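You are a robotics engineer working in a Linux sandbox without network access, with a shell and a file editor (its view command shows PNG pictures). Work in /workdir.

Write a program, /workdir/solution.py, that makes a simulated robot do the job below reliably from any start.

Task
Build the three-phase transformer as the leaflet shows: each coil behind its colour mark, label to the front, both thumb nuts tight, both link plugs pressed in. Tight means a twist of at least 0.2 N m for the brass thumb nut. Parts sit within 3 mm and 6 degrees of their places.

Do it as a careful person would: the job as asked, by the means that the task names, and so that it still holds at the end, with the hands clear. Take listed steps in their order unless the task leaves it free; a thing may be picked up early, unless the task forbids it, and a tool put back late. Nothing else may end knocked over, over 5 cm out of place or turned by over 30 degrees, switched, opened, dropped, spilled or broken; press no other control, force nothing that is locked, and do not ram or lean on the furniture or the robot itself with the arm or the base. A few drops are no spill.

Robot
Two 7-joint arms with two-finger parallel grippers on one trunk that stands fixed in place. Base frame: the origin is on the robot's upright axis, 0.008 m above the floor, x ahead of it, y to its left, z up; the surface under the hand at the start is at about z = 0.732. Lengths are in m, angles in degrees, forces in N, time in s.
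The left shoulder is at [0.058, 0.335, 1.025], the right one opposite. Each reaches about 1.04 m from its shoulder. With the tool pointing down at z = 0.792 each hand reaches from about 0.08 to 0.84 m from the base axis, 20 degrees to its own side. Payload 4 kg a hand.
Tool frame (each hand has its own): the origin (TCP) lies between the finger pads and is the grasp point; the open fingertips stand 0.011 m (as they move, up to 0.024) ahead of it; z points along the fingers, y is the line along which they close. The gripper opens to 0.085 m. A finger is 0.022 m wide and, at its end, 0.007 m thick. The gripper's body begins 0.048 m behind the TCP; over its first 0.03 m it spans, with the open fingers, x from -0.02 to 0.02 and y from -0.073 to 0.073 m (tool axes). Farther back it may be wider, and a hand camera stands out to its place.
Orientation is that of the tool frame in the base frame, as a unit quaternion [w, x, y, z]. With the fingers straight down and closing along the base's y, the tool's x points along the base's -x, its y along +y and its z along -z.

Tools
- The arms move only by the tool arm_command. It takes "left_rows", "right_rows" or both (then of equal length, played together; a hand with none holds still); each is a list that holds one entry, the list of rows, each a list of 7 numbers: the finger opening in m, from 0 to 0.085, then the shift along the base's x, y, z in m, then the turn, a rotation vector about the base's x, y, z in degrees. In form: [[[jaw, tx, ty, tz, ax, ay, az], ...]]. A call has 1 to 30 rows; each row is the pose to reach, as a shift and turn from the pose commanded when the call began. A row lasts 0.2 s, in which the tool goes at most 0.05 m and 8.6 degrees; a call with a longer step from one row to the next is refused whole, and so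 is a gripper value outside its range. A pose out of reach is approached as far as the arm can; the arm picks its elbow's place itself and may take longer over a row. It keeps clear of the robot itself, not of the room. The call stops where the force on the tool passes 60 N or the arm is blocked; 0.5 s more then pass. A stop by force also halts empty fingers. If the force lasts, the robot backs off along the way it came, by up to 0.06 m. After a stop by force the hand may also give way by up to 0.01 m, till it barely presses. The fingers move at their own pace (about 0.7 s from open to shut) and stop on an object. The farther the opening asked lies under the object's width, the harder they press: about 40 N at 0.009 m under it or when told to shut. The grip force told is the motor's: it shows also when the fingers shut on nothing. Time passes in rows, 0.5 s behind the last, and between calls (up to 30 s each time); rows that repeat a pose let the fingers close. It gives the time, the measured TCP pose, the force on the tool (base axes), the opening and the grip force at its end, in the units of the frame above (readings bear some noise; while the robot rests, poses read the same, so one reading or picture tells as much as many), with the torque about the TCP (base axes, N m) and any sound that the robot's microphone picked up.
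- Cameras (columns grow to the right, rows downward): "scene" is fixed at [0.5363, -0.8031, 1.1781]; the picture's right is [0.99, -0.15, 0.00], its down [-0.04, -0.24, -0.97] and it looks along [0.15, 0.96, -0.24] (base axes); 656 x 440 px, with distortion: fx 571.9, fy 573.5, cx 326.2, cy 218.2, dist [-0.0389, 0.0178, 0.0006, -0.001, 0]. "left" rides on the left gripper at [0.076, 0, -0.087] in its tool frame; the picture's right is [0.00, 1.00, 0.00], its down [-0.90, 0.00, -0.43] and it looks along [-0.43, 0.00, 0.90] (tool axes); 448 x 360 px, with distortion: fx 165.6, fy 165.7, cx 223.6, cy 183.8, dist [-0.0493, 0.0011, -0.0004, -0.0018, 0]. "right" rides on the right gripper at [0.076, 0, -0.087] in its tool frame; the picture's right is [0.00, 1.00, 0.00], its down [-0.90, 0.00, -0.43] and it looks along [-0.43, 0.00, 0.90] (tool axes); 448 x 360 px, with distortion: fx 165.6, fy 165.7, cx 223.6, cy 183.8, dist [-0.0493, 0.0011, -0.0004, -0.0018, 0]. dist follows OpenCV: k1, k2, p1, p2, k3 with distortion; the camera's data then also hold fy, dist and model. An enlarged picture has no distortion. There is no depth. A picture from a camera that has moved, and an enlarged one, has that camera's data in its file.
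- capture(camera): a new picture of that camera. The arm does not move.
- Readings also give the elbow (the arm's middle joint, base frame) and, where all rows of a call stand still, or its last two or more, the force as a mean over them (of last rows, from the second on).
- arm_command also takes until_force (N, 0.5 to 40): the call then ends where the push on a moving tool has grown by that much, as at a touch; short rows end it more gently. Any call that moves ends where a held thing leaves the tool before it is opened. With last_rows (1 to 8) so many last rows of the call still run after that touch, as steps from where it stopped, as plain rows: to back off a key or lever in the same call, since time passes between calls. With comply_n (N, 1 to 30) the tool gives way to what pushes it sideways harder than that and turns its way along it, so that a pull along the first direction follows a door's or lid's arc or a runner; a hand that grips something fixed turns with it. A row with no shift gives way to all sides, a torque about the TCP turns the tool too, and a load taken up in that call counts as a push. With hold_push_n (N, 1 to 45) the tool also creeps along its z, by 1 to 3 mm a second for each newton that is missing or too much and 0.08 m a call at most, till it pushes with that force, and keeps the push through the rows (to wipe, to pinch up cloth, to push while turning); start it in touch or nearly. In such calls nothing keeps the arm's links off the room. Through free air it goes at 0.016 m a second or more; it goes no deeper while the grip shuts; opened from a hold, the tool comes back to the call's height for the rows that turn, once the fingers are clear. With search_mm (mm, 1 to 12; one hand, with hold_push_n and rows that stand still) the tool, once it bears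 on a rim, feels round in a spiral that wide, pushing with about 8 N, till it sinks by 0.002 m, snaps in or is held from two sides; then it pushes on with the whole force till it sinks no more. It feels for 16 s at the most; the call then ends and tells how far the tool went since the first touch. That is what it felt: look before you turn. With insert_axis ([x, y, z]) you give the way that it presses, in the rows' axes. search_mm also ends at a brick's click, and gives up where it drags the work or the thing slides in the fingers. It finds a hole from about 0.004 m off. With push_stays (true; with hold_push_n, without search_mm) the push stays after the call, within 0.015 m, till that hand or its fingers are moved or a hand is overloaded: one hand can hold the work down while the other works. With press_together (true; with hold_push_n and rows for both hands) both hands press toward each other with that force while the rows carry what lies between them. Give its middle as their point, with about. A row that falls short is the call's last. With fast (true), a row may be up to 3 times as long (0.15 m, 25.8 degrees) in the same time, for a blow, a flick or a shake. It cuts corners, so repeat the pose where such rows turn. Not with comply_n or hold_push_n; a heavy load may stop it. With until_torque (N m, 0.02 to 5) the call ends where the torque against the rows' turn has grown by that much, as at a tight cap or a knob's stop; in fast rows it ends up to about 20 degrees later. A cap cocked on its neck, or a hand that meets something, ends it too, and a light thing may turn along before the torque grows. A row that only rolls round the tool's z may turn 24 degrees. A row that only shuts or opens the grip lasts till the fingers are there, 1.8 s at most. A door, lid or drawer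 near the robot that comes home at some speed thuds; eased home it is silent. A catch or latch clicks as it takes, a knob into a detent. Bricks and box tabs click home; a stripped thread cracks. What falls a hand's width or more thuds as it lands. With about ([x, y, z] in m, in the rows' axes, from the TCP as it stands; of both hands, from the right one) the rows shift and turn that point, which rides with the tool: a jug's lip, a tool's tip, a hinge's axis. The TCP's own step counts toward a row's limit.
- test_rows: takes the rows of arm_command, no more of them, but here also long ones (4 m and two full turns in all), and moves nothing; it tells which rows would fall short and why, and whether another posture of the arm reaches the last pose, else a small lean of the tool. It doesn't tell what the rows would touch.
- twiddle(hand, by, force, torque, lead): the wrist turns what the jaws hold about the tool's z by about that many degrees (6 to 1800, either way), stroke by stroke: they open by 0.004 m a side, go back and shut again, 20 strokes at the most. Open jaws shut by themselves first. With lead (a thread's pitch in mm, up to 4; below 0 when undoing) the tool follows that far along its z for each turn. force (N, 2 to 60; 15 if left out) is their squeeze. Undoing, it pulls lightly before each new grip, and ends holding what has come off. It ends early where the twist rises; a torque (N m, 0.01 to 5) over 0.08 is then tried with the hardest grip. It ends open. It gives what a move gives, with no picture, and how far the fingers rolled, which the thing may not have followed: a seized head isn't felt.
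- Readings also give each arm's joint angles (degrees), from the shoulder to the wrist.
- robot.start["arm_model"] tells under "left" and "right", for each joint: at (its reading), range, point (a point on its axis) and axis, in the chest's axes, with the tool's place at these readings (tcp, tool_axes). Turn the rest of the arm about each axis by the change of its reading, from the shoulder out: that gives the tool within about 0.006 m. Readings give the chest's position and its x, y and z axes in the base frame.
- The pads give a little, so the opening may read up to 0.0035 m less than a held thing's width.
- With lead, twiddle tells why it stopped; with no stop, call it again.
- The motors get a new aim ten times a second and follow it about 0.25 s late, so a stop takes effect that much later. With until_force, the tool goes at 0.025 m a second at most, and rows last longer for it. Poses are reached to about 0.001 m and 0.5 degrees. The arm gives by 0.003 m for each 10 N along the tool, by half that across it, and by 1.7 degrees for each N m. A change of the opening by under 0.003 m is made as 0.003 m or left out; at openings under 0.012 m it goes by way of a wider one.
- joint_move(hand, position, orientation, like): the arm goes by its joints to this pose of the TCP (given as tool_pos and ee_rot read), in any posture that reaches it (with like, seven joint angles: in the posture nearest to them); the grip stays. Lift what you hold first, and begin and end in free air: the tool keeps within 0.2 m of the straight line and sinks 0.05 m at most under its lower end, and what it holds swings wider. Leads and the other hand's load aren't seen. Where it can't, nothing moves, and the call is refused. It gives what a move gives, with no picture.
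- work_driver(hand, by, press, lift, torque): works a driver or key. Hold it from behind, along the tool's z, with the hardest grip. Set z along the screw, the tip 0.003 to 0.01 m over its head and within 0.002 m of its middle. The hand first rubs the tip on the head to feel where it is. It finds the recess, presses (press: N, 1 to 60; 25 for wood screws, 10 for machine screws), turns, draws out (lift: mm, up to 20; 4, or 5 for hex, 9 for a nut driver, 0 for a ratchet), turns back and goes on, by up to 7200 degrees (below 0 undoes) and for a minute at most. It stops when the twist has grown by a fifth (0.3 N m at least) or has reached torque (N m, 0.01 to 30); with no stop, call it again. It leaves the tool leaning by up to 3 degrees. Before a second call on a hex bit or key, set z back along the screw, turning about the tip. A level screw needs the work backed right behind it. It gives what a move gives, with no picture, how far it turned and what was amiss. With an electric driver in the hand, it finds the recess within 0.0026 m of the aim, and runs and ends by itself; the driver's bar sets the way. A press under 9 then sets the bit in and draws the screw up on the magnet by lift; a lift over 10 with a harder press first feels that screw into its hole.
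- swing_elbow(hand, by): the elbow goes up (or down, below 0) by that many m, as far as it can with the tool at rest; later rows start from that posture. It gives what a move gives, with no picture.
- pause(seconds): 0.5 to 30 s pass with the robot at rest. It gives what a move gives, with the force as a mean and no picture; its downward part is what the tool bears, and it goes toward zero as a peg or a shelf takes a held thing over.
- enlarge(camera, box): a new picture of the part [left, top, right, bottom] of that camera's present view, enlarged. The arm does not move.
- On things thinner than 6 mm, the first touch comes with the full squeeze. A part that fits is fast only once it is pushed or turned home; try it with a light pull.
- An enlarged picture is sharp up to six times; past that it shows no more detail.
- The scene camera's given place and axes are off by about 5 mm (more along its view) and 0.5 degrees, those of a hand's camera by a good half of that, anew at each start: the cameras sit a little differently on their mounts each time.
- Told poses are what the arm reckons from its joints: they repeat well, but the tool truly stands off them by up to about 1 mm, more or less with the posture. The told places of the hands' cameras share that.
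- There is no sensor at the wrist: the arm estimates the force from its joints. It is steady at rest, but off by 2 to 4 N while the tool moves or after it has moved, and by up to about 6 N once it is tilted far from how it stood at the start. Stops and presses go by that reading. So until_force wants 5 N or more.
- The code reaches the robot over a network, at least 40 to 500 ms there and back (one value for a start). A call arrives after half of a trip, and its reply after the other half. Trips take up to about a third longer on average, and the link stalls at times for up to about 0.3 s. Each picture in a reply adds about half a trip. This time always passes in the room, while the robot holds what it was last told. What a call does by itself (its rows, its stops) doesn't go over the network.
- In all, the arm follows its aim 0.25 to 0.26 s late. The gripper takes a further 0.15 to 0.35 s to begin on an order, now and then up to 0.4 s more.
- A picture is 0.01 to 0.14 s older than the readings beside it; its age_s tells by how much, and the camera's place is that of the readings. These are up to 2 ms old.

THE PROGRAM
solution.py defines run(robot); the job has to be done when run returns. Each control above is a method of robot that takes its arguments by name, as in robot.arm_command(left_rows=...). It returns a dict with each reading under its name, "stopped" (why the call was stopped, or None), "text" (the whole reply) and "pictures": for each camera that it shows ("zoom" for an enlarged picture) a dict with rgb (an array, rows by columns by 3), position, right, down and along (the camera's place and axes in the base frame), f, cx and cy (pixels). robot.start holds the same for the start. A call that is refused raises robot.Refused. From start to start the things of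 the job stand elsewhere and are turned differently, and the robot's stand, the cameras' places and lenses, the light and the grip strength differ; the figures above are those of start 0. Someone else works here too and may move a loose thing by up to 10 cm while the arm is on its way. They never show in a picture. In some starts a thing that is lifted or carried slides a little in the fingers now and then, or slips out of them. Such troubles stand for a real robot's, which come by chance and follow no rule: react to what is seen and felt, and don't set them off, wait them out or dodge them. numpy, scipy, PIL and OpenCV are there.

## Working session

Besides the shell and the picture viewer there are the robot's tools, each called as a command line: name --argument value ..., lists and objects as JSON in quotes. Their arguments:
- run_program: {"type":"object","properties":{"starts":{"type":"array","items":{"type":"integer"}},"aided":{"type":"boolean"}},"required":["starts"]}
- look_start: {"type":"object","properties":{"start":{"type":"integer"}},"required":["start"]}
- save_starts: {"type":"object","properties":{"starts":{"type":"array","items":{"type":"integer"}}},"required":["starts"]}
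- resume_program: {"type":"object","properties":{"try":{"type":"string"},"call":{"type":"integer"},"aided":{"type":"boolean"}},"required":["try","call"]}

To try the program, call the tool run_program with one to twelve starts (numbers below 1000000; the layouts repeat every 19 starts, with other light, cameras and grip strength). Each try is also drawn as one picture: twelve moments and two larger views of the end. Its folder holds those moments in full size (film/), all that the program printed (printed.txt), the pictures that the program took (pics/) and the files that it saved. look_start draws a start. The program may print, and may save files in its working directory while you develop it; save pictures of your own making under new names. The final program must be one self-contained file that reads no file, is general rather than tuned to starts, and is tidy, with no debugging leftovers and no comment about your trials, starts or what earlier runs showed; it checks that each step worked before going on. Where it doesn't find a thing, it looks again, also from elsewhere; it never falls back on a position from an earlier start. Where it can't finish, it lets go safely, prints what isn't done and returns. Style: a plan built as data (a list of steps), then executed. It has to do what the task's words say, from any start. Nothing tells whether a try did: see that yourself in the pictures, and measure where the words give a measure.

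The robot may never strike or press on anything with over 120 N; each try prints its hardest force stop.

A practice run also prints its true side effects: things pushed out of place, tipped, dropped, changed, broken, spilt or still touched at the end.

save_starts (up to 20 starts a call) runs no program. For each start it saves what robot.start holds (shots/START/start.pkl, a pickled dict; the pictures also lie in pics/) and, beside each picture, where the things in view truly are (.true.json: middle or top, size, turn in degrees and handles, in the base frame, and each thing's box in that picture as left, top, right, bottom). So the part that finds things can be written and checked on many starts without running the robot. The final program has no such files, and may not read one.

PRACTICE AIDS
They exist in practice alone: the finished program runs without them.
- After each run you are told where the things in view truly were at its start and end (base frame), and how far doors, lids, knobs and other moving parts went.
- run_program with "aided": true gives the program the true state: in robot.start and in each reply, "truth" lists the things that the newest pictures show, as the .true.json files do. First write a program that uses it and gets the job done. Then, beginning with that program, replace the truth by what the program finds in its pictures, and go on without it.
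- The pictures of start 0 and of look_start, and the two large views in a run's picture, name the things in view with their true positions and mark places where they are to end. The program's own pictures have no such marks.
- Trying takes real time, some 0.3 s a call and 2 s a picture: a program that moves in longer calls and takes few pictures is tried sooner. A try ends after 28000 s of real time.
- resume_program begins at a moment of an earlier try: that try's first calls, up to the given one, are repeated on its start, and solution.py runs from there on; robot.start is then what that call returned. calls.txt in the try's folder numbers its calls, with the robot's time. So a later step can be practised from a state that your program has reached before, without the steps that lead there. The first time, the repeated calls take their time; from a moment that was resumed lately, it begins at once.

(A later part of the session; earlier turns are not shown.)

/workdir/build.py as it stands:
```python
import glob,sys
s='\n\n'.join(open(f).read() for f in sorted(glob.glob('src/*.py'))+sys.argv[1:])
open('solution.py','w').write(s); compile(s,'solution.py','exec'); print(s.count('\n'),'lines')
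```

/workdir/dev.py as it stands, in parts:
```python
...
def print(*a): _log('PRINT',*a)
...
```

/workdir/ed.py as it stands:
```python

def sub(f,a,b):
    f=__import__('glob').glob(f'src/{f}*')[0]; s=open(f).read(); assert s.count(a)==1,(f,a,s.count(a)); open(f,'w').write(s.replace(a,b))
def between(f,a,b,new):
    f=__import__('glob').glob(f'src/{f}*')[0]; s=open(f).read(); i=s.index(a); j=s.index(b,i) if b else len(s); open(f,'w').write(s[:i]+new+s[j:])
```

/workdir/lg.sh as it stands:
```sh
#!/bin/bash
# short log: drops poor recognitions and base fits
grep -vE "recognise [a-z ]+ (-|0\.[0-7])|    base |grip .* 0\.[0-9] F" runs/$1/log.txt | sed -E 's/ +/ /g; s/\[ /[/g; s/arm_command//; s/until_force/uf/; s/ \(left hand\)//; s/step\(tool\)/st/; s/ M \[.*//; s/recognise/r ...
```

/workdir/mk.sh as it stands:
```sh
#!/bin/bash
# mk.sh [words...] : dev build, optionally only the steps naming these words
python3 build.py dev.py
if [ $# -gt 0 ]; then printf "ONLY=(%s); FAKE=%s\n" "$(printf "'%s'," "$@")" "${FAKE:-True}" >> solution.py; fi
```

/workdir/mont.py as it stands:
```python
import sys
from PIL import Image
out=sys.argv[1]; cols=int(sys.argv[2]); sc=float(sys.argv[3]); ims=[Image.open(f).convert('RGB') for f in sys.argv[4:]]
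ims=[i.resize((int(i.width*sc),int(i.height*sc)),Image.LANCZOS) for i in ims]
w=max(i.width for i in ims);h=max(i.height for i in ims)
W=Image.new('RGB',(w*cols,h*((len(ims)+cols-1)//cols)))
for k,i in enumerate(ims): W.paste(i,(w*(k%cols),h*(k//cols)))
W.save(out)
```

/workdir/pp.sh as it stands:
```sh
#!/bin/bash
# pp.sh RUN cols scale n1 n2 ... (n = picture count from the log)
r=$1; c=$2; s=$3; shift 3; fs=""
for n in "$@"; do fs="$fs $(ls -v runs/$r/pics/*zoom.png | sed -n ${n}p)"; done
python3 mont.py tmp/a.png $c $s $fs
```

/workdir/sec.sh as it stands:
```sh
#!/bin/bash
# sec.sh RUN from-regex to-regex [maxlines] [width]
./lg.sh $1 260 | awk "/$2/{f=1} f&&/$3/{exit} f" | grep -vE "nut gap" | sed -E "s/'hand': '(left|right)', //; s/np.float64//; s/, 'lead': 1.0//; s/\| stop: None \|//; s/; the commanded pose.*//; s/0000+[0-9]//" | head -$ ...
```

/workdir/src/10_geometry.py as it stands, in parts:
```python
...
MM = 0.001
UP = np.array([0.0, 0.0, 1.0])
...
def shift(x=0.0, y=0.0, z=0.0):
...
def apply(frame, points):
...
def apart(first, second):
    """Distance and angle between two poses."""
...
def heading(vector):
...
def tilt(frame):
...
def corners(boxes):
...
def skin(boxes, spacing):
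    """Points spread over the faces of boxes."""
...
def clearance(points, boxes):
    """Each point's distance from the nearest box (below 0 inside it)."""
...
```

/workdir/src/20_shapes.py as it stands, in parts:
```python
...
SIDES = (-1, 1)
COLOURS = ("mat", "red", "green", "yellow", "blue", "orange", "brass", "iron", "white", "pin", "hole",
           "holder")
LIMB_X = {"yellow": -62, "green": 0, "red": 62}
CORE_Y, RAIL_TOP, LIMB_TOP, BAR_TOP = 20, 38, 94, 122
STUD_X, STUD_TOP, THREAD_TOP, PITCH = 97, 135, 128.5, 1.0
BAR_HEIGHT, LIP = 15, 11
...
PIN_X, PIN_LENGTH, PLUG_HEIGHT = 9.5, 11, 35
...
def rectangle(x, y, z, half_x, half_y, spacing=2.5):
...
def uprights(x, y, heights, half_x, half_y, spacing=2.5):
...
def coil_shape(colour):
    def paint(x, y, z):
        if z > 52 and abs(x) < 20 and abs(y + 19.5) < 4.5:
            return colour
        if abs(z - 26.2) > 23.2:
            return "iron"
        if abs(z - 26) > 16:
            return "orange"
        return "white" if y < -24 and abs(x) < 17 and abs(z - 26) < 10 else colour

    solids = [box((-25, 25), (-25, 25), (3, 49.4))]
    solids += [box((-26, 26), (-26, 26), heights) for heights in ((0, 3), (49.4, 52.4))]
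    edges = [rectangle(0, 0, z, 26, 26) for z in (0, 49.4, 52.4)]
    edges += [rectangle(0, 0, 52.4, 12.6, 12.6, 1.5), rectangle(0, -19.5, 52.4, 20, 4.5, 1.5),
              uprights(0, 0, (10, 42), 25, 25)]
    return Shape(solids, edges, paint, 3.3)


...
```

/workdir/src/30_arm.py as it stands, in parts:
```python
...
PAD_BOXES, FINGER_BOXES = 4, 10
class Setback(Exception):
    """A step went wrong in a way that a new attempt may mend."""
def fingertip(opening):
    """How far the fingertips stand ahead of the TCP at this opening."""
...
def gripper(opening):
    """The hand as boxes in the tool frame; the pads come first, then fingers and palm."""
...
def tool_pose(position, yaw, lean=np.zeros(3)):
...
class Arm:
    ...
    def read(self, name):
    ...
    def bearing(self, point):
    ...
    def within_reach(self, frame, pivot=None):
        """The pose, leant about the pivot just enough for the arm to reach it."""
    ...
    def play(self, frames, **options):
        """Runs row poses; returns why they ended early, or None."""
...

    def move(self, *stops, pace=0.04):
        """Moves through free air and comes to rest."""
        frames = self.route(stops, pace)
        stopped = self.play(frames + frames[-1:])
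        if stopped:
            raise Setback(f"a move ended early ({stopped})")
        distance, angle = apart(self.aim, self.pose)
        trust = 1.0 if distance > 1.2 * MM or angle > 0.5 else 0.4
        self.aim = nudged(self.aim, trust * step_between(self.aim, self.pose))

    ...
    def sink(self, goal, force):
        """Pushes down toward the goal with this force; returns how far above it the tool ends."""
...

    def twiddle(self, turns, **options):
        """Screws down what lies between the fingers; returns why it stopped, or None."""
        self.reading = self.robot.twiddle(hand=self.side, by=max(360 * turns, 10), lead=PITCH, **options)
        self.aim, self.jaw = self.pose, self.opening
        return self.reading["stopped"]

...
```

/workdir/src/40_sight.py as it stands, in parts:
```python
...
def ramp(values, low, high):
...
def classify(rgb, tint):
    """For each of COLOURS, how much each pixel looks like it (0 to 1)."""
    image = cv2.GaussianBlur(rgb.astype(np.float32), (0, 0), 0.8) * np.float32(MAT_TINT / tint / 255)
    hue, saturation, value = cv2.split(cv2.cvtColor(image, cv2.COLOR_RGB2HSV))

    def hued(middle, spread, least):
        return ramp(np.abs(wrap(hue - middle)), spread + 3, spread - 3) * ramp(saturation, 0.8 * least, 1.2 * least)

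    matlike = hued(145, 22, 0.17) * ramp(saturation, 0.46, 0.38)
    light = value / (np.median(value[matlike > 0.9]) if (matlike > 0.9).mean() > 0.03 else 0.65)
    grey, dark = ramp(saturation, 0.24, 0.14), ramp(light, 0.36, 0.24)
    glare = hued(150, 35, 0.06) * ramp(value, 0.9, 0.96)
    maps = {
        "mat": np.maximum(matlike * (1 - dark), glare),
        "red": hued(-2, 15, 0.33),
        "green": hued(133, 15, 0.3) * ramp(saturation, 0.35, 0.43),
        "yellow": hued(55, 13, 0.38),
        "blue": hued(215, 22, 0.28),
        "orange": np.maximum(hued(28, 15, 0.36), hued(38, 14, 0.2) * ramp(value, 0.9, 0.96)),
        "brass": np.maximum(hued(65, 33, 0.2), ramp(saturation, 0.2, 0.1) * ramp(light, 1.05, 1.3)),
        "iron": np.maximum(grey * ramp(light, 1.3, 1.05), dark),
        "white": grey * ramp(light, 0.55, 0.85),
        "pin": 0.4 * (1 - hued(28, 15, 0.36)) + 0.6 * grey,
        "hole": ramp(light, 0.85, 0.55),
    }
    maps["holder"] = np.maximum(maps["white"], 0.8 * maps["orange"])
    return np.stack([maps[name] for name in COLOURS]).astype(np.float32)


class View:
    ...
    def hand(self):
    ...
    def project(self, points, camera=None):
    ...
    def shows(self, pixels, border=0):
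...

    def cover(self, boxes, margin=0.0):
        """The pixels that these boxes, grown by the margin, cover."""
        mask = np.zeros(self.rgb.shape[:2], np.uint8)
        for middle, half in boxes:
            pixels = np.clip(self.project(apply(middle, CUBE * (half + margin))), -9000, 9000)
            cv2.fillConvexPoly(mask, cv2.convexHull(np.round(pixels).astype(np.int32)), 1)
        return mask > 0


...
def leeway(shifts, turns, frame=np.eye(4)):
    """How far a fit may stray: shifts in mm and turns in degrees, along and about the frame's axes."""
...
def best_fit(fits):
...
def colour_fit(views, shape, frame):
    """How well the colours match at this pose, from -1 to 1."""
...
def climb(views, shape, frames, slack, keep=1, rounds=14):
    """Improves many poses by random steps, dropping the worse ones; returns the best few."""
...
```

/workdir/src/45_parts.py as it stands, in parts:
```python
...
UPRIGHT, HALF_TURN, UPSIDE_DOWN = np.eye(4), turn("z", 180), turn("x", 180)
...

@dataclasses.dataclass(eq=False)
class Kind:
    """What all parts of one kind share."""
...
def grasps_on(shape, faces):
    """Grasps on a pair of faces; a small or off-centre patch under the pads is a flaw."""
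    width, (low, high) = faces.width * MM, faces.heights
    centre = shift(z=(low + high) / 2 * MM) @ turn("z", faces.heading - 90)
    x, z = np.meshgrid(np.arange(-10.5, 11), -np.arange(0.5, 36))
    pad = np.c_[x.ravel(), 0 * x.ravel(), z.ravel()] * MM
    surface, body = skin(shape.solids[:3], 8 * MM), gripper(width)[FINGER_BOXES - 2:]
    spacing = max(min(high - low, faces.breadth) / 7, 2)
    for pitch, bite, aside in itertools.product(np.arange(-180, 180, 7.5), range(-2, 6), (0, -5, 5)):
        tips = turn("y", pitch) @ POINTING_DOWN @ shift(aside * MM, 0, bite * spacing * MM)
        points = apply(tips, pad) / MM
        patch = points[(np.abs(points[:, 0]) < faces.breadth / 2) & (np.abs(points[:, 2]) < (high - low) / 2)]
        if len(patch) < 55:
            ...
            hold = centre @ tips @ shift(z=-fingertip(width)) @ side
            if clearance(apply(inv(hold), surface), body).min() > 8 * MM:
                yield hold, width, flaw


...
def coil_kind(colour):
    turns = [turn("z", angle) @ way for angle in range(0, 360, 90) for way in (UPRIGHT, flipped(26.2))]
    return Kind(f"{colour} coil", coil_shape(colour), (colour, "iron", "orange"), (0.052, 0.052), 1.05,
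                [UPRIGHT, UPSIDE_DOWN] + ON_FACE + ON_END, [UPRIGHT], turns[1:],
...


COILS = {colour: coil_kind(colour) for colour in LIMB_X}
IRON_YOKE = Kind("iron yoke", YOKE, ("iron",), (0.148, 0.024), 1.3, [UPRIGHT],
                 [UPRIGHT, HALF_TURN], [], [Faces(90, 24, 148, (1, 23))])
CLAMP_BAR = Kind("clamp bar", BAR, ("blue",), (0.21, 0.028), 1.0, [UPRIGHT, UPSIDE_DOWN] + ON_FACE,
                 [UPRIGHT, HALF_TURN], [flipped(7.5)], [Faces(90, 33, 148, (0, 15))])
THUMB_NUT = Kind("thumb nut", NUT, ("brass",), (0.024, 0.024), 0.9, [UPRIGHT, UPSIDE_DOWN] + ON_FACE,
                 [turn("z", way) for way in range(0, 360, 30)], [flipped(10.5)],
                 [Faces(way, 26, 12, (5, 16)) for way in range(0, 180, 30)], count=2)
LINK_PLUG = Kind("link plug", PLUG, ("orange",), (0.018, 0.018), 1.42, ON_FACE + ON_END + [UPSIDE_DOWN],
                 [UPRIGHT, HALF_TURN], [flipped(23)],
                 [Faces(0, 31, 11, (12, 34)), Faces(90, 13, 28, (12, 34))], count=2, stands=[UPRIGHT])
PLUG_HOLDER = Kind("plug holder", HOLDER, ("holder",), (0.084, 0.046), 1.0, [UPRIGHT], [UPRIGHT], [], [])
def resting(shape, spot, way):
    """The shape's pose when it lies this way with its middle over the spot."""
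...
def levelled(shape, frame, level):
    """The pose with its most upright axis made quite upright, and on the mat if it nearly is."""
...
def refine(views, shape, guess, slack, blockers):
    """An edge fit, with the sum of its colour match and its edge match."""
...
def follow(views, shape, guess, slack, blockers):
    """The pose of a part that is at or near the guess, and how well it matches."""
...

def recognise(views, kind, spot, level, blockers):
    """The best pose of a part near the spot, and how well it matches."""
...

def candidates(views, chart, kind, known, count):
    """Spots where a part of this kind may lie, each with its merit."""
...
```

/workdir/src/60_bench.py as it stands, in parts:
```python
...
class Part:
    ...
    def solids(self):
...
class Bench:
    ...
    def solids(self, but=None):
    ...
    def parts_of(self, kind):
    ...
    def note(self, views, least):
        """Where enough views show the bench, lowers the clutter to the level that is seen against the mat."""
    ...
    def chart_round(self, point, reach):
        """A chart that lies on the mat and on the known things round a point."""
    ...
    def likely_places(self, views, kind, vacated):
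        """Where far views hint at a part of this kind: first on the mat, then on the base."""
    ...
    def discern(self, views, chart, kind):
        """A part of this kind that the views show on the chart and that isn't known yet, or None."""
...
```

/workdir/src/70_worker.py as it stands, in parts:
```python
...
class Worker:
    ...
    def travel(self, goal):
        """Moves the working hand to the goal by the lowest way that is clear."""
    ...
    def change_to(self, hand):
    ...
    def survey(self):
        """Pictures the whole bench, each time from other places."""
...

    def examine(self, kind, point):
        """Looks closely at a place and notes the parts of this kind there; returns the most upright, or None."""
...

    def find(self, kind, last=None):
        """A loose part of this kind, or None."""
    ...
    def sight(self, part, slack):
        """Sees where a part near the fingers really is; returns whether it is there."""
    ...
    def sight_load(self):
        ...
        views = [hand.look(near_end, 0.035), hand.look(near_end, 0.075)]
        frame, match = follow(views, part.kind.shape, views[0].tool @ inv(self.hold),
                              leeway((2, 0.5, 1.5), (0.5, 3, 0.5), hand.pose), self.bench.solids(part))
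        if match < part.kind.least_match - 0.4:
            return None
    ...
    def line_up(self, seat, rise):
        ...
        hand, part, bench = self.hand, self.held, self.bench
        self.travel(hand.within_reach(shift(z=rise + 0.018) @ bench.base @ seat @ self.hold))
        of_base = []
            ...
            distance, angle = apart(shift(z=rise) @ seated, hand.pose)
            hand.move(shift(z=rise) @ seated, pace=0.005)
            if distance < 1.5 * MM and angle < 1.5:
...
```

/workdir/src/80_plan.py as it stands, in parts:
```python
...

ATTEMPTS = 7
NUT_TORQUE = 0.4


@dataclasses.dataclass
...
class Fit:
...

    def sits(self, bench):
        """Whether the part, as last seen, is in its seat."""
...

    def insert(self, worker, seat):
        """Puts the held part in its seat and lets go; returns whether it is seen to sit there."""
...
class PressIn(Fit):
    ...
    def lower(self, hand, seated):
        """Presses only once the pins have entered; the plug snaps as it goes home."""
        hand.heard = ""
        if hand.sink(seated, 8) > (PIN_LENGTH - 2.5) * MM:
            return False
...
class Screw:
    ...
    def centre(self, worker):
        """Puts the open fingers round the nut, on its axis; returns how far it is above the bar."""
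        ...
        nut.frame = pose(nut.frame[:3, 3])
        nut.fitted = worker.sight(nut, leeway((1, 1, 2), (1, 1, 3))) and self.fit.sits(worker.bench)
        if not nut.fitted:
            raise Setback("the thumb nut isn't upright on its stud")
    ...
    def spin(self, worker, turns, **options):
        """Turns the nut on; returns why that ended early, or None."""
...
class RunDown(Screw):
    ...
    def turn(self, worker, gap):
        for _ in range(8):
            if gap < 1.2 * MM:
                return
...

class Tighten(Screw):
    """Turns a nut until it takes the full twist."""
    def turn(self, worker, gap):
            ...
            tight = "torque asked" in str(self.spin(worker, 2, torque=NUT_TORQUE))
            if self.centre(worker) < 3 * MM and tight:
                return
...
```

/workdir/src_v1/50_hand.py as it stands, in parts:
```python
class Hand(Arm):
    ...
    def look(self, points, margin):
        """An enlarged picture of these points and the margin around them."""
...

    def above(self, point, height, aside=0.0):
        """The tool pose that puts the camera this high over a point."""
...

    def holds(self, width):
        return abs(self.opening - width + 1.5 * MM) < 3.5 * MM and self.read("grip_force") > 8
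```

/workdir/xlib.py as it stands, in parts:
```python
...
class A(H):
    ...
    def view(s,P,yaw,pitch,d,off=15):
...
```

```bash
cd /workdir && cat > tmp/e.py <<'EOF'
import sys; sys.path.insert(0,'.')
from ed import *
sub('20','''"white", "pin", "hole",
           "holder")''','''"white", "pin", "hole",
           "holder", "glossy green")''')
sub('20','''        if abs(z - 26) > 16:
            return "orange"
        return "white" if y < -24 and abs(x) < 17 and abs(z - 26) < 10 else colour
''','''        if abs(z - 26.2) > 15:
            return "orange"
        if y < -24 and abs(x) < 17 and abs(z - 26.2) < 10:
            return "white"
        return "glossy green" if colour == "green" else colour
''')
sub('20','''              uprights(0, 0, (10, 42), 25, 25)]''','''              rectangle(0, 0, 0, 14, 14), uprights(0, 0, (10, 42), 25, 25)]''')
sub('20','''    edges = [rectangle(0, 0, z, 26, 26) for z in (0, 49.4, 52.4)]
''','''    edges = [rectangle(0, 0, z, 26, 26) for z in (0, 3, 49.4, 52.4)]
''')
sub('20','20, 38, 94, 122','20, 38, 94, 123')
sub('20','97, 135, 128.5, 1.0','97, 135, 129, 1.0')
sub('40','''    return np.stack([maps[name]''','''    maps["glossy green"] = np.maximum(maps["green"], 0.65 * maps["mat"])
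    return np.stack([maps[name]''')
sub('45','''    surface, body = skin(shape.solids[:3], 8 * MM), gripper(width)[FINGER_BOXES - 2:]
''','''    surface, hand = skin(shape.solids[:3], 8 * MM), gripper(width)
    links, body = hand[PAD_BOXES:FINGER_BOXES - 2], hand[FINGER_BOXES - 2:]
''')
sub('45','''            if clearance(apply(inv(hold), surface), body).min() > 8 * MM:
''','''            held = apply(inv(hold), surface)
            if clearance(held, body).min() > 8 * MM and clearance(held, links).min() > 0:
''')
between('45','def recognise(views','def candidates','''def settle(views, kind, guesses, level, blockers):
    """The best fit from these guesses; it counts against a pose if it floats or is sunk into something."""
    def weighed(frame, match):
        points = apply(frame, kind.shape.edges[:, :3])
        gap = np.minimum(points[:, 2] - level, clearance(points, blockers)).min() / MM
        return frame, match - 0.15 * ramp(gap, 2.5, 4.5) - 0.5 * ramp(-gap, 2.5, 4.5)

    fit = best_fit(weighed(*refine(views, kind.shape, guess, leeway(3, 4), blockers)) for guess in guesses)
    if fit[1] < kind.least_match - 0.6:
        return fit
    guesses = [fit[0] @ move for move in [UPRIGHT] + kind.similar]
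    fit = best_fit([fit] + [weighed(*refine(views, kind.shape, guess, leeway(3, 4), blockers)) for guess in guesses])
    slack = leeway((2, 2, 0.3), (0.02, 0.02, 3))
    flat = weighed(*follow(views, kind.shape, levelled(kind.shape, fit[0], level), slack, blockers))
    return flat if flat[1] > fit[1] - 0.1 else fit


def recognise(views, kind, spot, level, blockers):
    """The best pose of a part near the spot, and how well it matches."""
    shape, slender, guesses = kind.shape, kind.footprint[0] > 2 * kind.footprint[1], []
    wide = leeway(np.array([1, 1, 0.7]) * (3 + 80 * shape.radius), 9)
    slack = leeway((10, 4, 2), (1, 1, 3), spot) if slender else wide
    for way in kind.rests + kind.stands:
        frames = [resting(shape, spot, turn("z", yaw) @ way) for yaw in range(0, 360, 180 if slender else 20)]
        guesses += climb(views, shape, frames, slack, 2)
    guesses.sort(key=lambda guess: -colour_fit(views, shape, guess))
    return settle(views, kind, guesses[:8], level, blockers)


''')
between('50','    def above(self','    def holds','''    def above(self, point, height, aside=0.0, roll=0.0):
        """The tool pose that puts the camera this high over a point."""
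        eye = self.mount[:3, 3]
        frame = tool_pose(point + height * UP, self.bearing(point) + roll) @ shift(-eye[0], aside, -eye[2])
        return self.within_reach(frame, point)

''')
between('70','    def examine(self','    def find(self','''    def look_down(self, point, margin, aside, roll=0.0):
        """Two views of a place, from this far to either side of it."""
        tops, views = corners(self.bench.solids()), []
        height = np.max(tops[norm(tops[:, :2] - point[:2], axis=1) < 0.17 + aside, 2] - point[2] + 0.13, initial=0.25)
        self.change_to(self.hands[0])
        for side in SIDES:
            self.travel(self.hand.above(point, height, -side * aside, roll))
            views.append(self.hand.look(point, margin))
        return views

    def examine(self, kind, point):
        """Looks closely at a place and notes the parts of this kind there; returns the most upright, or None."""
        bench, reach, found = self.bench, max(kind.shape.radius + 0.03, 0.07), []
        views, chart = self.look_down(point, reach + 0.005, 0.055), bench.chart_round(point, reach)
        while len(bench.parts_of(kind)) < kind.count and (part := bench.discern(views, chart, kind)):
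            bench.parts.append(part)
            found.append(part)
        part = max(found, key=lambda part: part.frame[2, 2], default=None)
        if part and (tilt(part.frame) > 10 or not all(view.frames(part.solids) for view in views)):
            self.inspect(part, views)
        bench.note(views, len(views))
        return part

    def inspect(self, part, views):
        """Adds slanting views across a part's corners to tell for sure how it lies."""
        level_axis = min(part.frame[:3, :3].T, key=lambda axis: abs(axis[2]))
        roll = (heading(level_axis) - self.hand.bearing(part.middle)) % 90 - 45
        views = views + self.look_down(part.middle, part.kind.shape.radius + 0.02, 0.14, roll)
        guesses = [part.frame @ move for move in [UPRIGHT] + part.kind.similar]
        frame, match = settle(views, part.kind, guesses, self.bench.level, self.bench.solids(part))
        if match > part.kind.least_match - 0.4:
            part.frame = frame

    def places_to_look(self, kind, last):
        """Where the part was last seen, is kept or the overview hints at one, then where a new survey does."""
        bench = self.bench
        loose = [part for part in bench.parts_of(kind) if not part.fitted]
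        if loose:
            last = last if last in loose else loose[0]
            bench.parts.remove(last)
            yield last.middle
        if kind.stands:
            yield from [holder.middle for holder in bench.parts_of(PLUG_HOLDER)]
        if not loose:
            yield from bench.likely_places(self.overview, kind, self.vacated)[0][:3]
        self.survey()
        yield from itertools.chain(*bench.likely_places(self.overview, kind, []))

''')
sub('40','''    def cover(self''','''    def frames(self, boxes):
        """Whether the boxes are wholly in the picture."""
        return self.shows(self.project(corners(boxes))).all()

    def cover(self''')
sub('70','''        frame, match = follow(views, part.kind.shape, views[0].tool @ inv(self.hold),
                              leeway((2, 0.5, 1.5), (0.5, 3, 0.5), hand.pose), self.bench.solids(part))
''','''        guess, slack = views[0].tool @ inv(self.hold), leeway((2, 0.5, 1.5), (0.5, 3, 0.5), hand.pose)
        frame, match = follow(views, part.kind.shape, guess, slack, self.bench.solids(part))
        if match < part.kind.least_match or apart(guess, frame)[0] > 5 * MM:
            again = follow(views, part.kind.shape, frame, 3 * slack, self.bench.solids(part))
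            frame, match = again if again[1] > match + 0.05 else (frame, match)
''')
sub('70','shift(z=rise + 0.018)','shift(z=rise + 0.03)')
sub('70','hand.move(shift(z=rise) @ seated, pace=0.005)','hand.move(shift(z=rise) @ seated, pace=0.005, until_force=15)')
sub('30','''    def move(self, *stops, pace=0.04):''','''    def move(self, *stops, pace=0.04, **options):''')
sub('30','self.play(frames + frames[-1:])','self.play(frames + frames[-1:], **options)')
sub('30','''    def twiddle(self''','''    def grope(self):
        """Feels round for the hole under what the fingers hold."""
        self.play([self.aim] * 2, hold_push_n=9, search_mm=4, insert_axis=[0, 0, -1])
        self.aim = self.pose

    def twiddle(self''')
between('30','''        """Screws down what lies''','''        self.aim, self.jaw = self.pose''','''        """Screws what lies between the fingers down, or up; returns why it stopped, or None."""
        way = 1 if turns > 0 else -1
        self.reading = self.robot.twiddle(hand=self.side, by=way * max(360 * abs(turns), 10), lead=way * PITCH,
                                          **options)
''')
between('80','    def sits(self','    def insert','''    def sits(self, bench, depth=0.0):
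        """Whether the part, as last seen, is in its seat or up to this much deeper."""
        offset = inv(bench.base @ self.seat) @ self.part.frame
        angle = min(apart(offset, way)[1] for way in self.kind.alike)
        return (norm(offset[:2, 3]) < 3.5 * MM and -3 * MM - depth < offset[2, 3] < 3 * MM
                and (tilt(offset) if self.kind is THUMB_NUT else angle) < 6)

    def lower(self, hand, seated):
        """Feels down toward the tool's seated pose; returns whether it got there."""
        return hand.sink(seated, 8) < 3 * MM

''')
between('80','''        hand.heard = ""
''','@dataclasses.dataclass(eq=False)\nclass Screw','''        hand.heard, entered = "", (PIN_LENGTH - 4) * MM
        if hand.sink(seated, 7) > entered:
            hand.grope()
            if hand.sink(seated, 7) > entered:
                return False
        for force in (18, 28, 40):
            if "snap" not in hand.heard:
                hand.sink(seated, force)
        return "snap" in hand.heard


''')
sub('80','''        nut.fitted = worker.sight(nut, leeway((1, 1, 2), (1, 1, 3))) and self.fit.sits(worker.bench)
''','''        seen = worker.sight(nut, leeway((1, 1, 2), (1, 1, 3)))
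        nut.fitted = seen and self.fit.sits(worker.bench, (THREAD_TOP - BAR_TOP) * MM)
''')
between('80','''        for _ in range(8):
            if gap < 1.2''','class Tighten','''        for _ in range(int(gap / MM / PITCH / 2) + 2):
            turns = (gap / MM - NUT_PLAY) / PITCH
            if abs(turns) < 0.5:
                return
            self.spin(worker, float(np.clip(turns, -2, 2)))
            gap = self.centre(worker)
        raise Setback("the thumb nut doesn't run down")


''')
sub('80','''NUT_TORQUE = 0.4
''','''NUT_TORQUE = 0.4
NUT_PLAY = 1.3          # mm left under each nut until both are down
''')
sub('80','self.centre(worker) < 3 * MM and tight','self.centre(worker) < 2.7 * MM and tight')
sub('80','ATTEMPTS = 7','ATTEMPTS = 12')
EOF
python3 tmp/e.py && ./mk.sh && python3 - <<'EOF'
exec(open('off.py').read())
for k in [COILS['red'],IRON_YOKE,CLAMP_BAR,THUMB_NUT,LINK_PLUG]:
    h,w,f=k.grasps; up=h[:,2,2]<-.999
    print(k.name,len(h),sorted({(round(apply(x,(0,0,fingertip(ww)))[2]*1e3,1)) for x,ww in zip(h[up],w[up])}))
EOF
python3 br.py "coil|nut" "016_start1[07]" 2>&1 | tail -60
```

```text
1843 lines
red coil 2528 [np.float64(12.3), np.float64(19.1), np.float64(26.0), np.float64(32.9), np.float64(39.7)]
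iron yoke 1384 [np.float64(-3.7), np.float64(-0.6), np.float64(2.6), np.float64(5.7), np.float64(8.9), np.float64(12.0), np.float64(15.1), np.float64(18.3)]
clamp bar 1446 [np.float64(-3.2), np.float64(-1.1), np.float64(1.1), np.float64(3.2), np.float64(5.4), np.float64(7.5), np.float64(9.6), np.float64(11.8)]
thumb nut 10368 [np.float64(0.5), np.float64(2.5), np.float64(4.5), np.float64(6.5), np.float64(8.5), np.float64(10.5)]
link plug 4432 [np.float64(7.3), np.float64(10.4), np.float64(13.0), np.float64(13.6), np.float64(15.0), np.float64(16.7), np.float64(17.0), np.float64(19.0), np.float64(19.9), np.float64(21.0), np.float64(23.0), np.float64(25.0), np.float64(26.1), np.float64(27.0), np.float64(29.3)]
016_10/0030 yellow 1 1.40 c0.55 [ 1.3  0.9 -0.1] 0 | bad 1 0.00 c0.27 [-54.9 -81.1  14.6] 146
016_10/0053 green  1 1.55 c0.58 [ 1.   0.6 -0.1] 0 | bad 0 -
016_10/0064 green  1 1.53 c0.56 [ 0.6  0.4 -0.1] 0 | bad 0 -
016_10/0083 green  1 1.48 c0.55 [ 1.   1.  -0.7] 0 | bad 0 -
016_10/0112 green  1 1.30 c0.54 [ 0.9  0.4 -0.2] 0 | bad 0 -
016_10/0123 green  1 1.42 c0.53 [ 0.6  1.1 -0.2] 0 | bad 0 -
016_10/0138 green  1 1.49 c0.56 [ 1.6  0.9 -0.6] 0 | bad 0 -
016_10/0151 green  1 1.22 c0.36 [ 1.   0.9 -0.4] 0 | bad 1 0.02 c0.14 [122.2 -91.7  26.4] 123
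016_10/0169 green  1 1.30 c0.57 [ 0.8  0.1 -0.6] 0 | bad 0 -
016_10/0194 red co 1 1.41 c0.54 [ 1.7  0.  -0.6] 0 | bad 0 -
016_10/0282 thumb  4 1.66 c0.98 [1.4 0.2 0. ] 0 | bad 4 0.58 c0.28 [-10.2 -49.3   6.3] 85
016_10/0328 thumb  1 1.60 c0.97 [ 1.4 -0.  -0.4] 0 | bad 0 -
016_10/0343 thumb  0 - | bad 3 1.44 c0.89 [  1.6 -37.2  -1.1] 180
016_17/0030 yellow 1 1.49 c0.52 [-0.6  0.1 -1.9] 0 | bad 0 -
016_17/0053 green  1 1.51 c0.57 [-0.8  0.1 -2.5] 0 | bad 0 -
016_17/0083 green  2 1.70 c0.75 [-0.5  0.4 -1.8] -0 | bad 0 -
016_17/0101 green  1 1.19 c0.41 [-0.4  1.1 -1.8] -0 | bad 0 -
016_17/0117 green  1 1.22 c0.49 [-0.6  1.4 -2.4] 0 | bad 0 -
016_17/0125 green  1 1.28 c0.45 [-0.5  1.1 -2.2] 0 | bad 0 -
016_17/0133 green  1 1.25 c0.46 [-0.5  1.1 -1.8] 0 | bad 0 -
016_17/0149 green  1 1.19 c0.41 [-0.3  0.9 -2.2] 0 | bad 0 -
016_17/0153 green  1 1.49 c0.61 [-0.5  0.8 -2.1] -0 | bad 0 -
016_17/0161 green  1 1.17 c0.40 [-0.6  0.8 -1.9] -0 | bad 0 -
016_17/0177 green  1 1.24 c0.44 [-0.6  0.8 -2.2] 0 | bad 0 -
016_17/0207 green  1 1.29 c0.47 [-0.4  0.9 -2.5] 0 | bad 0 -
016_17/0224 green  1 1.64 c0.68 [-0.5  0.1 -1.5] -0 | bad 0 -
016_17/0242 green  1 1.31 c0.46 [-0.2 -0.  -2.3] 0 | bad 0 -
016_17/0259 green  1 1.49 c0.55 [-0.3  0.1 -1.1] 0 | bad 0 -
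016_17/0282 green  1 1.49 c0.55 [-0.8  0.4 -1.8] 0 | bad 0 -
t 3.205344910621643
```

```bash
cd /workdir && python3 - <<'EOF'
from ed import *
sub('45','(0.052, 0.052), 1.05','(0.052, 0.052), 1.0')
EOF
./mk.sh plug
```

```text
1843 lines
```

run_program --starts '[10,16,7,14,18]' --aided true

```text
start 10: the program ran to its end; ended at 275 s after 118 calls; force stops 0; side effects: none; picture: runs/017_start10/film.png
truly, at the start (base frame, m): yellow coil middle [0.76, 0.231, 0.776], turned -94.0 degrees; green coil middle [0.843, 0.172, 0.776], turned -106.0 degrees; red coil middle [0.522, 0.184, 0.776], turned -102.0 degrees; iron yoke middle [0.508, 0.043, 0.762], turned 113.0 degrees; clamp bar middle [0.834, 0.011, 0.757], turned -120.0 degrees; brass thumb nut middle [0.714, -0.1, 0.758], turned 178.0 degrees; link plug middle [0.589, -0.093, 0.776], turned -104.0 degrees; brass thumb nut middle [0.753, -0.148, 0.758], turned -76.0 degrees; link plug middle [0.672, -0.115, 0.758], turned -100.0 degrees; orange plug-in relay middle [0.536, -0.264, 0.77], turned -110.0 degrees; green terminal block middle [0.552, -0.2, 0.765], turned -98.0 degrees; blue plug-in relay middle [0.521, -0.327, 0.77], turned -96.0 degrees; blue plug-in relay middle [0.606, -0.282, 0.77], turned -99.0 degrees; orange terminal block middle [0.622, -0.218, 0.765], turned -111.0 degrees; orange plug-in relay middle [0.591, -0.344, 0.77], turned -114.0 degrees; fuse cartridge middle [0.692, -0.237, 0.775], turned -104.0 degrees
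truly, at the end (base frame, m): yellow coil middle [0.76, 0.231, 0.776], turned -94.0 degrees; green coil middle [0.843, 0.172, 0.776], turned -106.0 degrees; red coil middle [0.522, 0.184, 0.776], turned -102.0 degrees; iron yoke middle [0.508, 0.043, 0.762], turned 113.0 degrees; clamp bar middle [0.834, 0.011, 0.757], turned -120.0 degrees; brass thumb nut middle [0.714, -0.1, 0.758], turned 178.0 degrees; link plug middle [0.639, 0.113, 0.787], turned 76.0 degrees; brass thumb nut middle [0.753, -0.148, 0.758], turned -76.0 degrees; link plug middle [0.627, 0.06, 0.787], turned 76.0 degrees; green practice plug middle [0.376, 0.628, 0.756], turned -14.0 degrees; blue plug-in relay middle [0.521, -0.327, 0.77], turned -96.0 degrees; orange plug-in relay middle [0.591, -0.344, 0.77], turned -114.0 degrees; orange plug-in relay middle [0.536, -0.264, 0.77], turned -110.0 degrees; blue plug-in relay middle [0.606, -0.282, 0.77], turned -99.0 degrees; fuse cartridge middle [0.662, -0.361, 0.775], turned -104.0 degrees
[118 p44 t275] PRINT The transformer is built. | setbacks 2 real 255

start 16: the program ran to its end; ended at 351 s after 150 calls; force stops 0; side effects: none; picture: runs/017_start16/film.png
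truly, at the start (base frame, m): yellow coil middle [0.557, 0.652, 0.76], turned 2.0 degrees; green coil middle [0.702, 0.672, 0.76], turned -37.0 degrees; red coil middle [0.367, 0.494, 0.76], turned -101.0 degrees; iron yoke middle [0.423, 0.686, 0.746], turned -167.0 degrees; clamp bar middle [0.708, 0.501, 0.742], turned 73.0 degrees; brass thumb nut middle [0.652, 0.243, 0.742], turned -93.0 degrees; link plug middle [0.546, 0.241, 0.761], turned -79.0 degrees; brass thumb nut middle [0.739, 0.287, 0.742], turned -136.0 degrees; link plug middle [0.595, 0.25, 0.761], turned -79.0 degrees; orange plug-in relay middle [0.569, 0.063, 0.755], turned -85.0 degrees; blue plug-in relay middle [0.581, 0.0, 0.755], turned -71.0 degrees; green terminal block middle [0.557, 0.128, 0.749], turned -73.0 degrees; transformer base middle [0.56, 0.432, 0.802], turned -79.0 degrees; blue plug-in relay middle [0.64, 0.076, 0.755], turned -74.0 degrees; orange plug-in relay middle [0.652, 0.013, 0.755], turned -89.0 degrees; orange terminal block middle [0.627, 0.141, 0.749], turned -86.0 degrees
truly, at the end (base frame, m): yellow coil middle [0.557, 0.652, 0.76], turned 2.0 degrees; green coil middle [0.702, 0.672, 0.76], turned -37.0 degrees; red coil middle [0.367, 0.494, 0.76], turned -101.0 degrees; iron yoke middle [0.423, 0.686, 0.746], turned -167.0 degrees; clamp bar middle [0.708, 0.501, 0.742], turned 73.0 degrees; brass thumb nut middle [0.652, 0.243, 0.742], turned -93.0 degrees; link plug middle [0.516, 0.396, 0.771], turned 101.0 degrees; link plug middle [0.506, 0.449, 0.771], turned -79.0 degrees; transformer base middle [0.56, 0.432, 0.802], turned -79.0 degrees
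[150 p64 t351] PRINT The transformer is built. | setbacks 1 real 327

start 7: the program ran to its end; ended at 457 s after 197 calls; force stops 0; side effects: none; picture: runs/017_start7/film.png
truly, at the start (base frame, m): yellow coil middle [0.587, 0.477, 0.77], turned -91.0 degrees; green coil middle [0.721, 0.458, 0.77], turned -67.0 degrees; red coil middle [0.432, 0.358, 0.77], turned -94.0 degrees; iron yoke middle [0.746, 0.562, 0.756], turned -168.0 degrees; clamp bar middle [0.707, 0.229, 0.752], turned 99.0 degrees; brass thumb nut middle [0.661, 0.105, 0.752], turned -104.0 degrees; link plug middle [0.532, 0.072, 0.771], turned -85.0 degrees; brass thumb nut middle [0.742, 0.088, 0.752], turned -97.0 degrees; link plug middle [0.611, 0.073, 0.755], turned 1.0 degrees; green terminal block middle [0.532, -0.041, 0.759], turned -79.0 degrees; orange plug-in relay middle [0.538, -0.107, 0.765], turned -91.0 degrees; blue plug-in relay middle [0.543, -0.171, 0.765], turned -77.0 degrees; transformer base middle [0.566, 0.261, 0.812], turned -85.0 degrees; orange terminal block middle [0.604, -0.035, 0.759], turned -92.0 degrees; blue plug-in relay middle [0.609, -0.101, 0.765], turned -80.0 degrees; orange plug-in relay middle [0.615, -0.164, 0.765], turned -95.0 degrees
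truly, at the end (base frame, m): 
[197 p83 t457] PRINT Not done: press the left link plug in; press the right link plug in | setbacks 12 real 422

start 14: the program ran to its end; ended at 272 s after 114 calls; force stops 0; side effects: none; picture: runs/017_start14/film.png
truly, at the start (base frame, m): yellow coil middle [0.671, 0.582, 0.758], turned -75.0 degrees; green coil middle [0.744, 0.604, 0.758], turned -158.0 degrees; red coil middle [0.548, 0.532, 0.758], turned 12.0 degrees; iron yoke middle [0.67, 0.754, 0.744], turned -31.0 degrees; clamp bar middle [0.833, 0.459, 0.739], turned 110.0 degrees; brass thumb nut middle [0.81, 0.302, 0.74], turned -132.0 degrees; link plug middle [0.682, 0.176, 0.746], turned 69.0 degrees; brass thumb nut middle [0.825, 0.191, 0.74], turned -71.0 degrees; link plug middle [0.715, 0.199, 0.758], turned -80.0 degrees; transformer base middle [0.685, 0.382, 0.799], turned -80.0 degrees
truly, at the end (base frame, m): yellow coil middle [0.671, 0.582, 0.758], turned -75.0 degrees; green coil middle [0.744, 0.604, 0.758], turned -158.0 degrees; red coil middle [0.548, 0.532, 0.758], turned 12.0 degrees; iron yoke middle [0.67, 0.754, 0.744], turned -31.0 degrees; clamp bar middle [0.833, 0.459, 0.739], turned 110.0 degrees; brass thumb nut middle [0.81, 0.302, 0.74], turned -132.0 degrees; link plug middle [0.64, 0.347, 0.769], turned 100.0 degrees; brass thumb nut middle [0.825, 0.191, 0.74], turned -71.0 degrees; link plug middle [0.631, 0.4, 0.768], turned -80.0 degrees
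[114 p43 t272] PRINT The transformer is built. | setbacks 0 real 263

start 18: the program ran to its end; ended at 195 s after 88 calls; force stops 0; side effects: none; picture: runs/017_start18/film.png
truly, at the start (base frame, m): yellow coil middle [0.561, 0.427, 0.775], turned -95.0 degrees; green coil middle [0.742, 0.39, 0.775], turned -74.0 degrees; red coil middle [0.407, 0.281, 0.775], turned -84.0 degrees; iron yoke middle [0.682, 0.266, 0.761], turned 95.0 degrees; clamp bar middle [0.754, 0.228, 0.756], turned -79.0 degrees; brass thumb nut middle [0.625, 0.012, 0.757], turned -82.0 degrees; link plug middle [0.501, 0.028, 0.758], turned -87.0 degrees; brass thumb nut middle [0.697, 0.03, 0.757], turned -104.0 degrees; link plug middle [0.575, 0.038, 0.775], turned -85.0 degrees; transformer base middle [0.56, 0.222, 0.816], turned -85.0 degrees; green terminal block middle [0.525, -0.079, 0.764], turned -79.0 degrees; orange plug-in relay middle [0.53, -0.145, 0.769], turned -91.0 degrees; orange terminal block middle [0.596, -0.073, 0.764], turned -92.0 degrees; blue plug-in relay middle [0.536, -0.209, 0.769], turned -77.0 degrees; blue plug-in relay middle [0.602, -0.139, 0.769], turned -80.0 degrees; orange plug-in relay middle [0.607, -0.203, 0.769], turned -95.0 degrees
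truly, at the end (base frame, m): yellow coil middle [0.561, 0.427, 0.775], turned -95.0 degrees; green coil middle [0.742, 0.39, 0.775], turned -74.0 degrees; red coil middle [0.407, 0.281, 0.775], turned -84.0 degrees; iron yoke middle [0.682, 0.266, 0.761], turned 95.0 degrees; clamp bar middle [0.754, 0.228, 0.756], turned -79.0 degrees; brass thumb nut middle [0.625, 0.012, 0.757], turned -82.0 degrees; link plug middle [0.512, 0.191, 0.785], turned 95.0 degrees; brass thumb nut middle [0.697, 0.03, 0.757], turned -104.0 degrees; link plug middle [0.508, 0.245, 0.785], turned -85.0 degrees; green practice plug middle [0.093, 0.65, 0.755], turned 5.0 degrees; blue plug-in relay middle [0.536, -0.209, 0.769], turned -77.0 degrees; transformer base middle [0.56, 0.222, 0.816], turned -85.0 degrees
[88 p36 t195] PRINT The transformer is built. | setbacks 0 real 205
```

```bash
cd /workdir && for s in 10 16 7 14 18; do echo == $s; awk '/press the left/{f=1} f' runs/017_start$s/log.txt | grep -E "leg |sink|PRINT|sits|snap|search" | sed -E 's/ +/ /g; s/tips.*pick/pick/; s/arm_command.*snap.*/SNAP/; s/arm_command .*insert_axis[^|]*/GROPE/; s/Could not press the//' | cut -c1-190 | uniq -f3 | head -36; done
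```

```text
== 10
[34 p16 t61] leg left last pick lean 0 roll 25 tipped 0 | put lean 0 roll -173 2.7s
[41 p17 t92] PRINT  left link plug in: a move ended early (stopped in row 4 (left hand): the held thing left the tool; the commanded pose is now the measured one)
[47 p19 t101] leg left last pick lean 0 roll 24 tipped 0 | put lean 0 roll -173 1.3s
[64 p26 t134] sink 7 gap 6.8 [ 0. -1.6 -2.3]
[65 p26 t136] SNAP
[65 p26 t136] sink 18 gap 0.2 [ 1.1 -1.5 -8.5]
[68 p27 t140] sits True [ 0.2 -0.1 -0. 0. 0.6 179.9]
[77 p31 t164] leg left last pick lean 40 roll 26 tipped 0 | put lean 30 roll -168 3.8s
[79 p32 t175] PRINT  right link plug in: the link plug has moved
[89 p36 t199] leg left last pick lean 37 roll -160 tipped 0 | put lean 53 roll 12 3.6s
[107 p43 t239] sink 7 gap 8.6 [ 1.3 -1.2 0.5]
[108 p43 t256] GROPE| stop: None | {'the left tool went since the first touch': [-0.0037, 0.0016, -0.0047]} [600.2 67.1 807. ] F [4.2, -0.6, 9.4] M [0.23, -0.21, 0.52] w 0.0307 39.8
[109 p43 t257] sink 7 gap 4.3 [-0.1 -1.2 0.2]
[110 p43 t259] sink 18 gap 4.6 [ 1.2 -2.6 -1.3]
[111 p43 t261] sink 28 gap 3.0 [ 0.5 -2.5 -0.3]
[112 p43 t263] SNAP
[112 p43 t263] sink 40 gap -2.0 [-7.7 2.7 31.6]
[115 p44 t266] sits True [ 0.6 -0.4 0.6 -0.3 3.8 179.9]
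[118 p44 t275] PRINT The transformer is built.
== 16
[33 p16 t62] leg left last pick lean 15 roll -160 tipped 0 | put lean 15 roll 177 5.1s
[50 p23 t115] sink 7 gap 8.2 [-1.7 1.4 1.2]
[51 p23 t132] GROPE| stop: None | {'the left tool went since the first touch': [-0.0015, 0.0003, -0.0032]} [495.8 447.6 796.6] F [11.5, 0.8, 6.7] M [0.0, -0.63, 0.49] w 0.0307 41.0
[52 p23 t133] sink 7 gap 4.6 [-2.4 1.1 0.8]
[53 p23 t135] sink 18 gap 4.7 [-1.2 0.4 1.9]
[54 p23 t137] sink 28 gap 2.7 [ 0.3 2.2 -1.6]
[55 p23 t139] SNAP
[55 p23 t139] sink 40 gap -0.1 [-0.9 0.3 4.4]
[58 p24 t143] sits True [-0.3 -0.2 0.6 -0.5 -0.1 -0.1]
[119 p54 t290] PRINT  right link plug in: no loose link plug is in sight
[125 p56 t302] leg left last pick lean 0 roll 22 tipped 0 | put lean 0 roll -177 0.6s
[142 p63 t336] sink 7 gap 6.7 [ 0. 1.3 -2. ]
[143 p63 t338] sink 18 gap 4.4 [ 0.1 0.1 -0.3]
[144 p63 t340] SNAP
[144 p63 t340] sink 28 gap 0.2 [-0.8 1.6 0.9]
[147 p64 t344] sits True [ -0.1 0. 0.5 -0.1 -0.7 -180. ]
[150 p64 t351] PRINT The transformer is built.
== 7
[57 p28 t101] leg left last pick lean 0 roll 34 tipped 0 | put lean 0 roll -168 2.6s
[64 p29 t136] PRINT  left link plug in: a move ended early (stopped in row 14 (left hand): the held thing left the tool; the commanded pose is now the measured one)
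[94 p43 t197] PRINT  left link plug in: there is no way to take the link plug
[197 p83 t457] PRINT Not done: press the left link plug in; press the right link plug in
== 14
[33 p16 t57] leg left last pick lean 15 roll -159 tipped 0 | put lean 15 roll -177 5.7s
[50 p23 t112] sink 7 gap 8.6 [ 0.4 -0.3 2.2]
[51 p23 t129] GROPE| stop: None | {'the left tool went since the first touch': [-0.0008, 0.0017, -0.003]} [621.3 399.8 794.4] F [3.1, -14.5, 8.6] M [-0.2, -0.48, -0.39] w 0.0309 51.9
[52 p23 t131] sink 7 gap 5.6 [ 0.8 -0.5 0.6]
[53 p23 t132] sink 18 gap 5.2 [ 1.3 -0.6 0. ]
[54 p23 t134] sink 28 gap 4.0 [ 2.8 -1.2 0.2]
[55 p23 t136] SNAP
[55 p23 t136] sink 40 gap -0.4 [ 1.3 -3. 3.2]
[58 p24 t140] sits True [ -0.4 -0.7 1.5 -0. -0.4 -179.9]
[67 p28 t164] leg left via [474.8 364.1 737.3] tilt 90 pick lean 0 roll -6 tipped 0 | put lean 0 roll -82 3.9s
[88 p35 t216] leg left last pick lean 52 roll 100 tipped 0 | put lean 38 roll -171 3.6s
[107 p42 t259] sink 7 gap 6.1 [ 1.5 0.8 -1.2]
[108 p42 t260] SNAP
[108 p42 t260] sink 18 gap 0.8 [-5.8 0.7 18.7]
[111 p43 t264] sits True [ -0.1 -0.5 1.9 -0.6 -1.8 -180. ]
[114 p43 t272] PRINT The transformer is built.
== 18
[33 p16 t59] leg left last pick lean 15 roll -145 tipped 0 | put lean 15 roll -164 2.5s
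[50 p23 t111] sink 7 gap 5.9 [ 0.8 -2.4 -3.9]
[51 p23 t113] sink 18 gap 3.3 [ 0. -0.7 -2.1]
[52 p23 t115] SNAP
[52 p23 t115] sink 28 gap -0.1 [-2.8 -3.1 0.6]
[55 p24 t118] sits True [ 0.3 -0.3 1.1 -0.3 1.6 179.7]
[64 p28 t142] leg left last pick lean 60 roll 40 tipped 0 | put lean 38 roll -157 6.4s
[81 p35 t182] sink 7 gap 5.0 [-1.1 -1.3 -0.5]
[82 p35 t184] SNAP
[82 p35 t184] sink 18 gap -0.3 [-0.8 -2. 1.3]
[85 p36 t187] sits True [ -0.1 -0.6 1.1 0.2 0.1 179.7]
[88 p36 t195] PRINT The transformer is built.
```

```bash
cd /workdir && grep -vE "   base|grip" runs/017_start16/log.txt | awk '/holder/{f=1} f' | grep -E "recognise|survey|=====" | sed -E 's/ +/ /g; s/recognise//' | awk '!s[$1 $6]++' | cut -c1-130 | head -24; echo; ./sec.sh 017_start7 "holder" "take the" 30 150 | awk '!s[$1 $6]++'; ./pp.sh 017_start7 4 0.8 13 14 15 16 30 40 42 43; cp tmp/a.png tmp/b.png; ./pp.sh 017_start16 4 0.8 25 26 27 55;  python3 mont.py tmp/a.png 1 1 tmp/a.png
```

```text
[25 p12 t46] ===== find the plugs' holder
[29 p14 t55]  plug holder 1.25 col 0.70 at [570. 245.3 744. ] yaw 11 tilt 0
[29 p14 t55] ===== press the left link plug in
[33 p16 t62]  link plug 1.62 col 0.73 at [545.4 240.3 758.5] err [-0.6 -0.7 -2.5] dyaw 180 tilt 0/0
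[33 p16 t62]  link plug 1.67 col 0.80 at [594.7 250.8 759. ] err [-0.3 0.8 -2. ] dyaw 0 tilt 0/0
[33 p16 t62]  link plug 0.96 col 0.00 at [594.6 250.6 759.6] err [-0.4 0.6 -1.4] dyaw -0 tilt 0/0
[33 p16 t62]  link plug 0.62 col -0.01 at [594.2 252.3 759. ] err [-0.8 2.3 -2. ] dyaw 1 tilt 7/0
[58 p24 t143] ===== press the right link plug in
[63 p26 t154]  link plug 1.60 col 0.75 at [545.2 240.2 757.9] err [-0.8 -0.8 -3.1] dyaw -180 tilt 0/0
[67 p28 t165]  link plug 0.86 col 0.56 at [576.2 64.2 764.4] err [ 30.2 -176.8 3.4] dyaw 162 tilt 95/0
[67 p28 t165]  link plug 1.05 col 0.66 at [565.2 60.1 759.5] err [ 19.2 -180.9 -1.5] dyaw 2 tilt 92/0
[67 p28 t165]  link plug 0.53 col 0.13 at [624.2 140.8 756.4] err [ 78.2 -100.2 -4.6] dyaw -9 tilt 175/0
[71 p30 t176]  link plug 0.65 col 0.20 at [630. 132.5 750. ] err [ 84. -108.5 -11. ] dyaw 14 tilt 85/0
[71 p30 t176]  link plug 0.60 col 0.25 at [629.7 141.6 749.9] err [ 83.7 -99.4 -11.1] dyaw -7 tilt 4/0
[75 p32 t185]  link plug 0.85 col 0.54 at [563.9 59.2 767.8] err [ 17.9 -181.8 6.8] dyaw -21 tilt 106/0
[75 p32 t185]  link plug 0.81 col 0.33 at [630.1 141.3 754.7] err [ 84.1 -99.7 -6.3] dyaw -7 tilt 174/0
[75 p32 t185]  link plug 0.82 col 0.33 at [630.1 141.3 754.5] err [ 84.1 -99.7 -6.5] dyaw 173 tilt 174/0
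[75 p32 t185]  link plug 0.77 col 0.47 at [569.2 63.4 763.7] err [ 23.2 -177.6 2.7] dyaw -156 tilt 65/0
[87 p38 t213] survey
[91 p40 t222]  link plug 0.82 col 0.59 at [575.4 63.8 758.4] err [ 29.4 -177.2 -2.6] dyaw 152 tilt 82/0
[91 p40 t222]  link plug 0.59 col 0.11 at [629.7 133.6 751.8] err [ 83.7 -107.4 -9.2] dyaw 86 tilt 99/0
[91 p40 t222]  link plug 0.95 col 0.52 at [564.8 64.2 749.5] err [ 18.8 -176.8 -11.5] dyaw 84 tilt 90/0
[91 p40 t222]  link plug 1.08 col 0.62 at [565.2 60.2 749.5] err [ 19.2 -180.8 -11.5] dyaw 66 tilt 90/0
[95 p42 t234]  link plug 0.74 col 0.36 at [629.9 140.7 756.7] err [ 83.9 -100.3 -4.3] dyaw -7 tilt 174/0

[25 p12 t41] ===== find the plugs' holder
[49 p24 t86] survey
[53 p26 t94] rec plug holder 1.45 col 0.69 at [556.6 74.3 753.8] yaw 5 tilt 0
[53 p26 t94] ===== press the left plug in
[57 p28 t101] rec plug 1.70 col 0.92 err [0.4 0.2 0.5] dyaw -180 tilt 89/89
[57 p28 t101] rec plug 1.69 col 0.92 err [0.4 0.2 0.5] dyaw 0 tilt 89/89
[57 p28 t101] rec plug 1.72 col 0.80 err [-0. -0.1 -1. ] dyaw 0 tilt 0/0
[57 p28 t101] leg left last tips [-0. -0. 13.] w 0.031 | pick lean 0 roll 34 tipped 0 | put lean 0 roll -168 2.6s
[59 p29 t123] fol plug 1.82 col 0.90 st [0.1 -0. -0.6 0. -0.1 -0.2] err [0. -0.1 -0.4] dyaw 0 tilt 0/0
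[62 p29 t130] grip 19.0 -> 30.8 42.3 F [0.6 0.2 0.2]
[64 p29 t136]  {} | stop: row 14: the held thing left the tool | [522.2 180.1 864.6] F [1.1, -0.3, -0.5]
[64 p29 t136] PRINT Could not press the left plug in: a move ended early (stopped in row 14: the held thing left the tool
[86 p39 t171] survey
[90 p41 t179] rec plug 1.66 col 0.94 err [0.3 0. 0.1] dyaw -179 tilt 89/89
[90 p41 t179] rec plug 1.65 col 0.94 err [0.3 0. 0.1] dyaw 1 tilt 89/89
[94 p43 t197] fol plug 1.28 col 0.84 st [0.1 0. 0.3 0. 0. -5.7] err [-0.2 -0.1 0.7] dyaw -173 tilt 90/89
```

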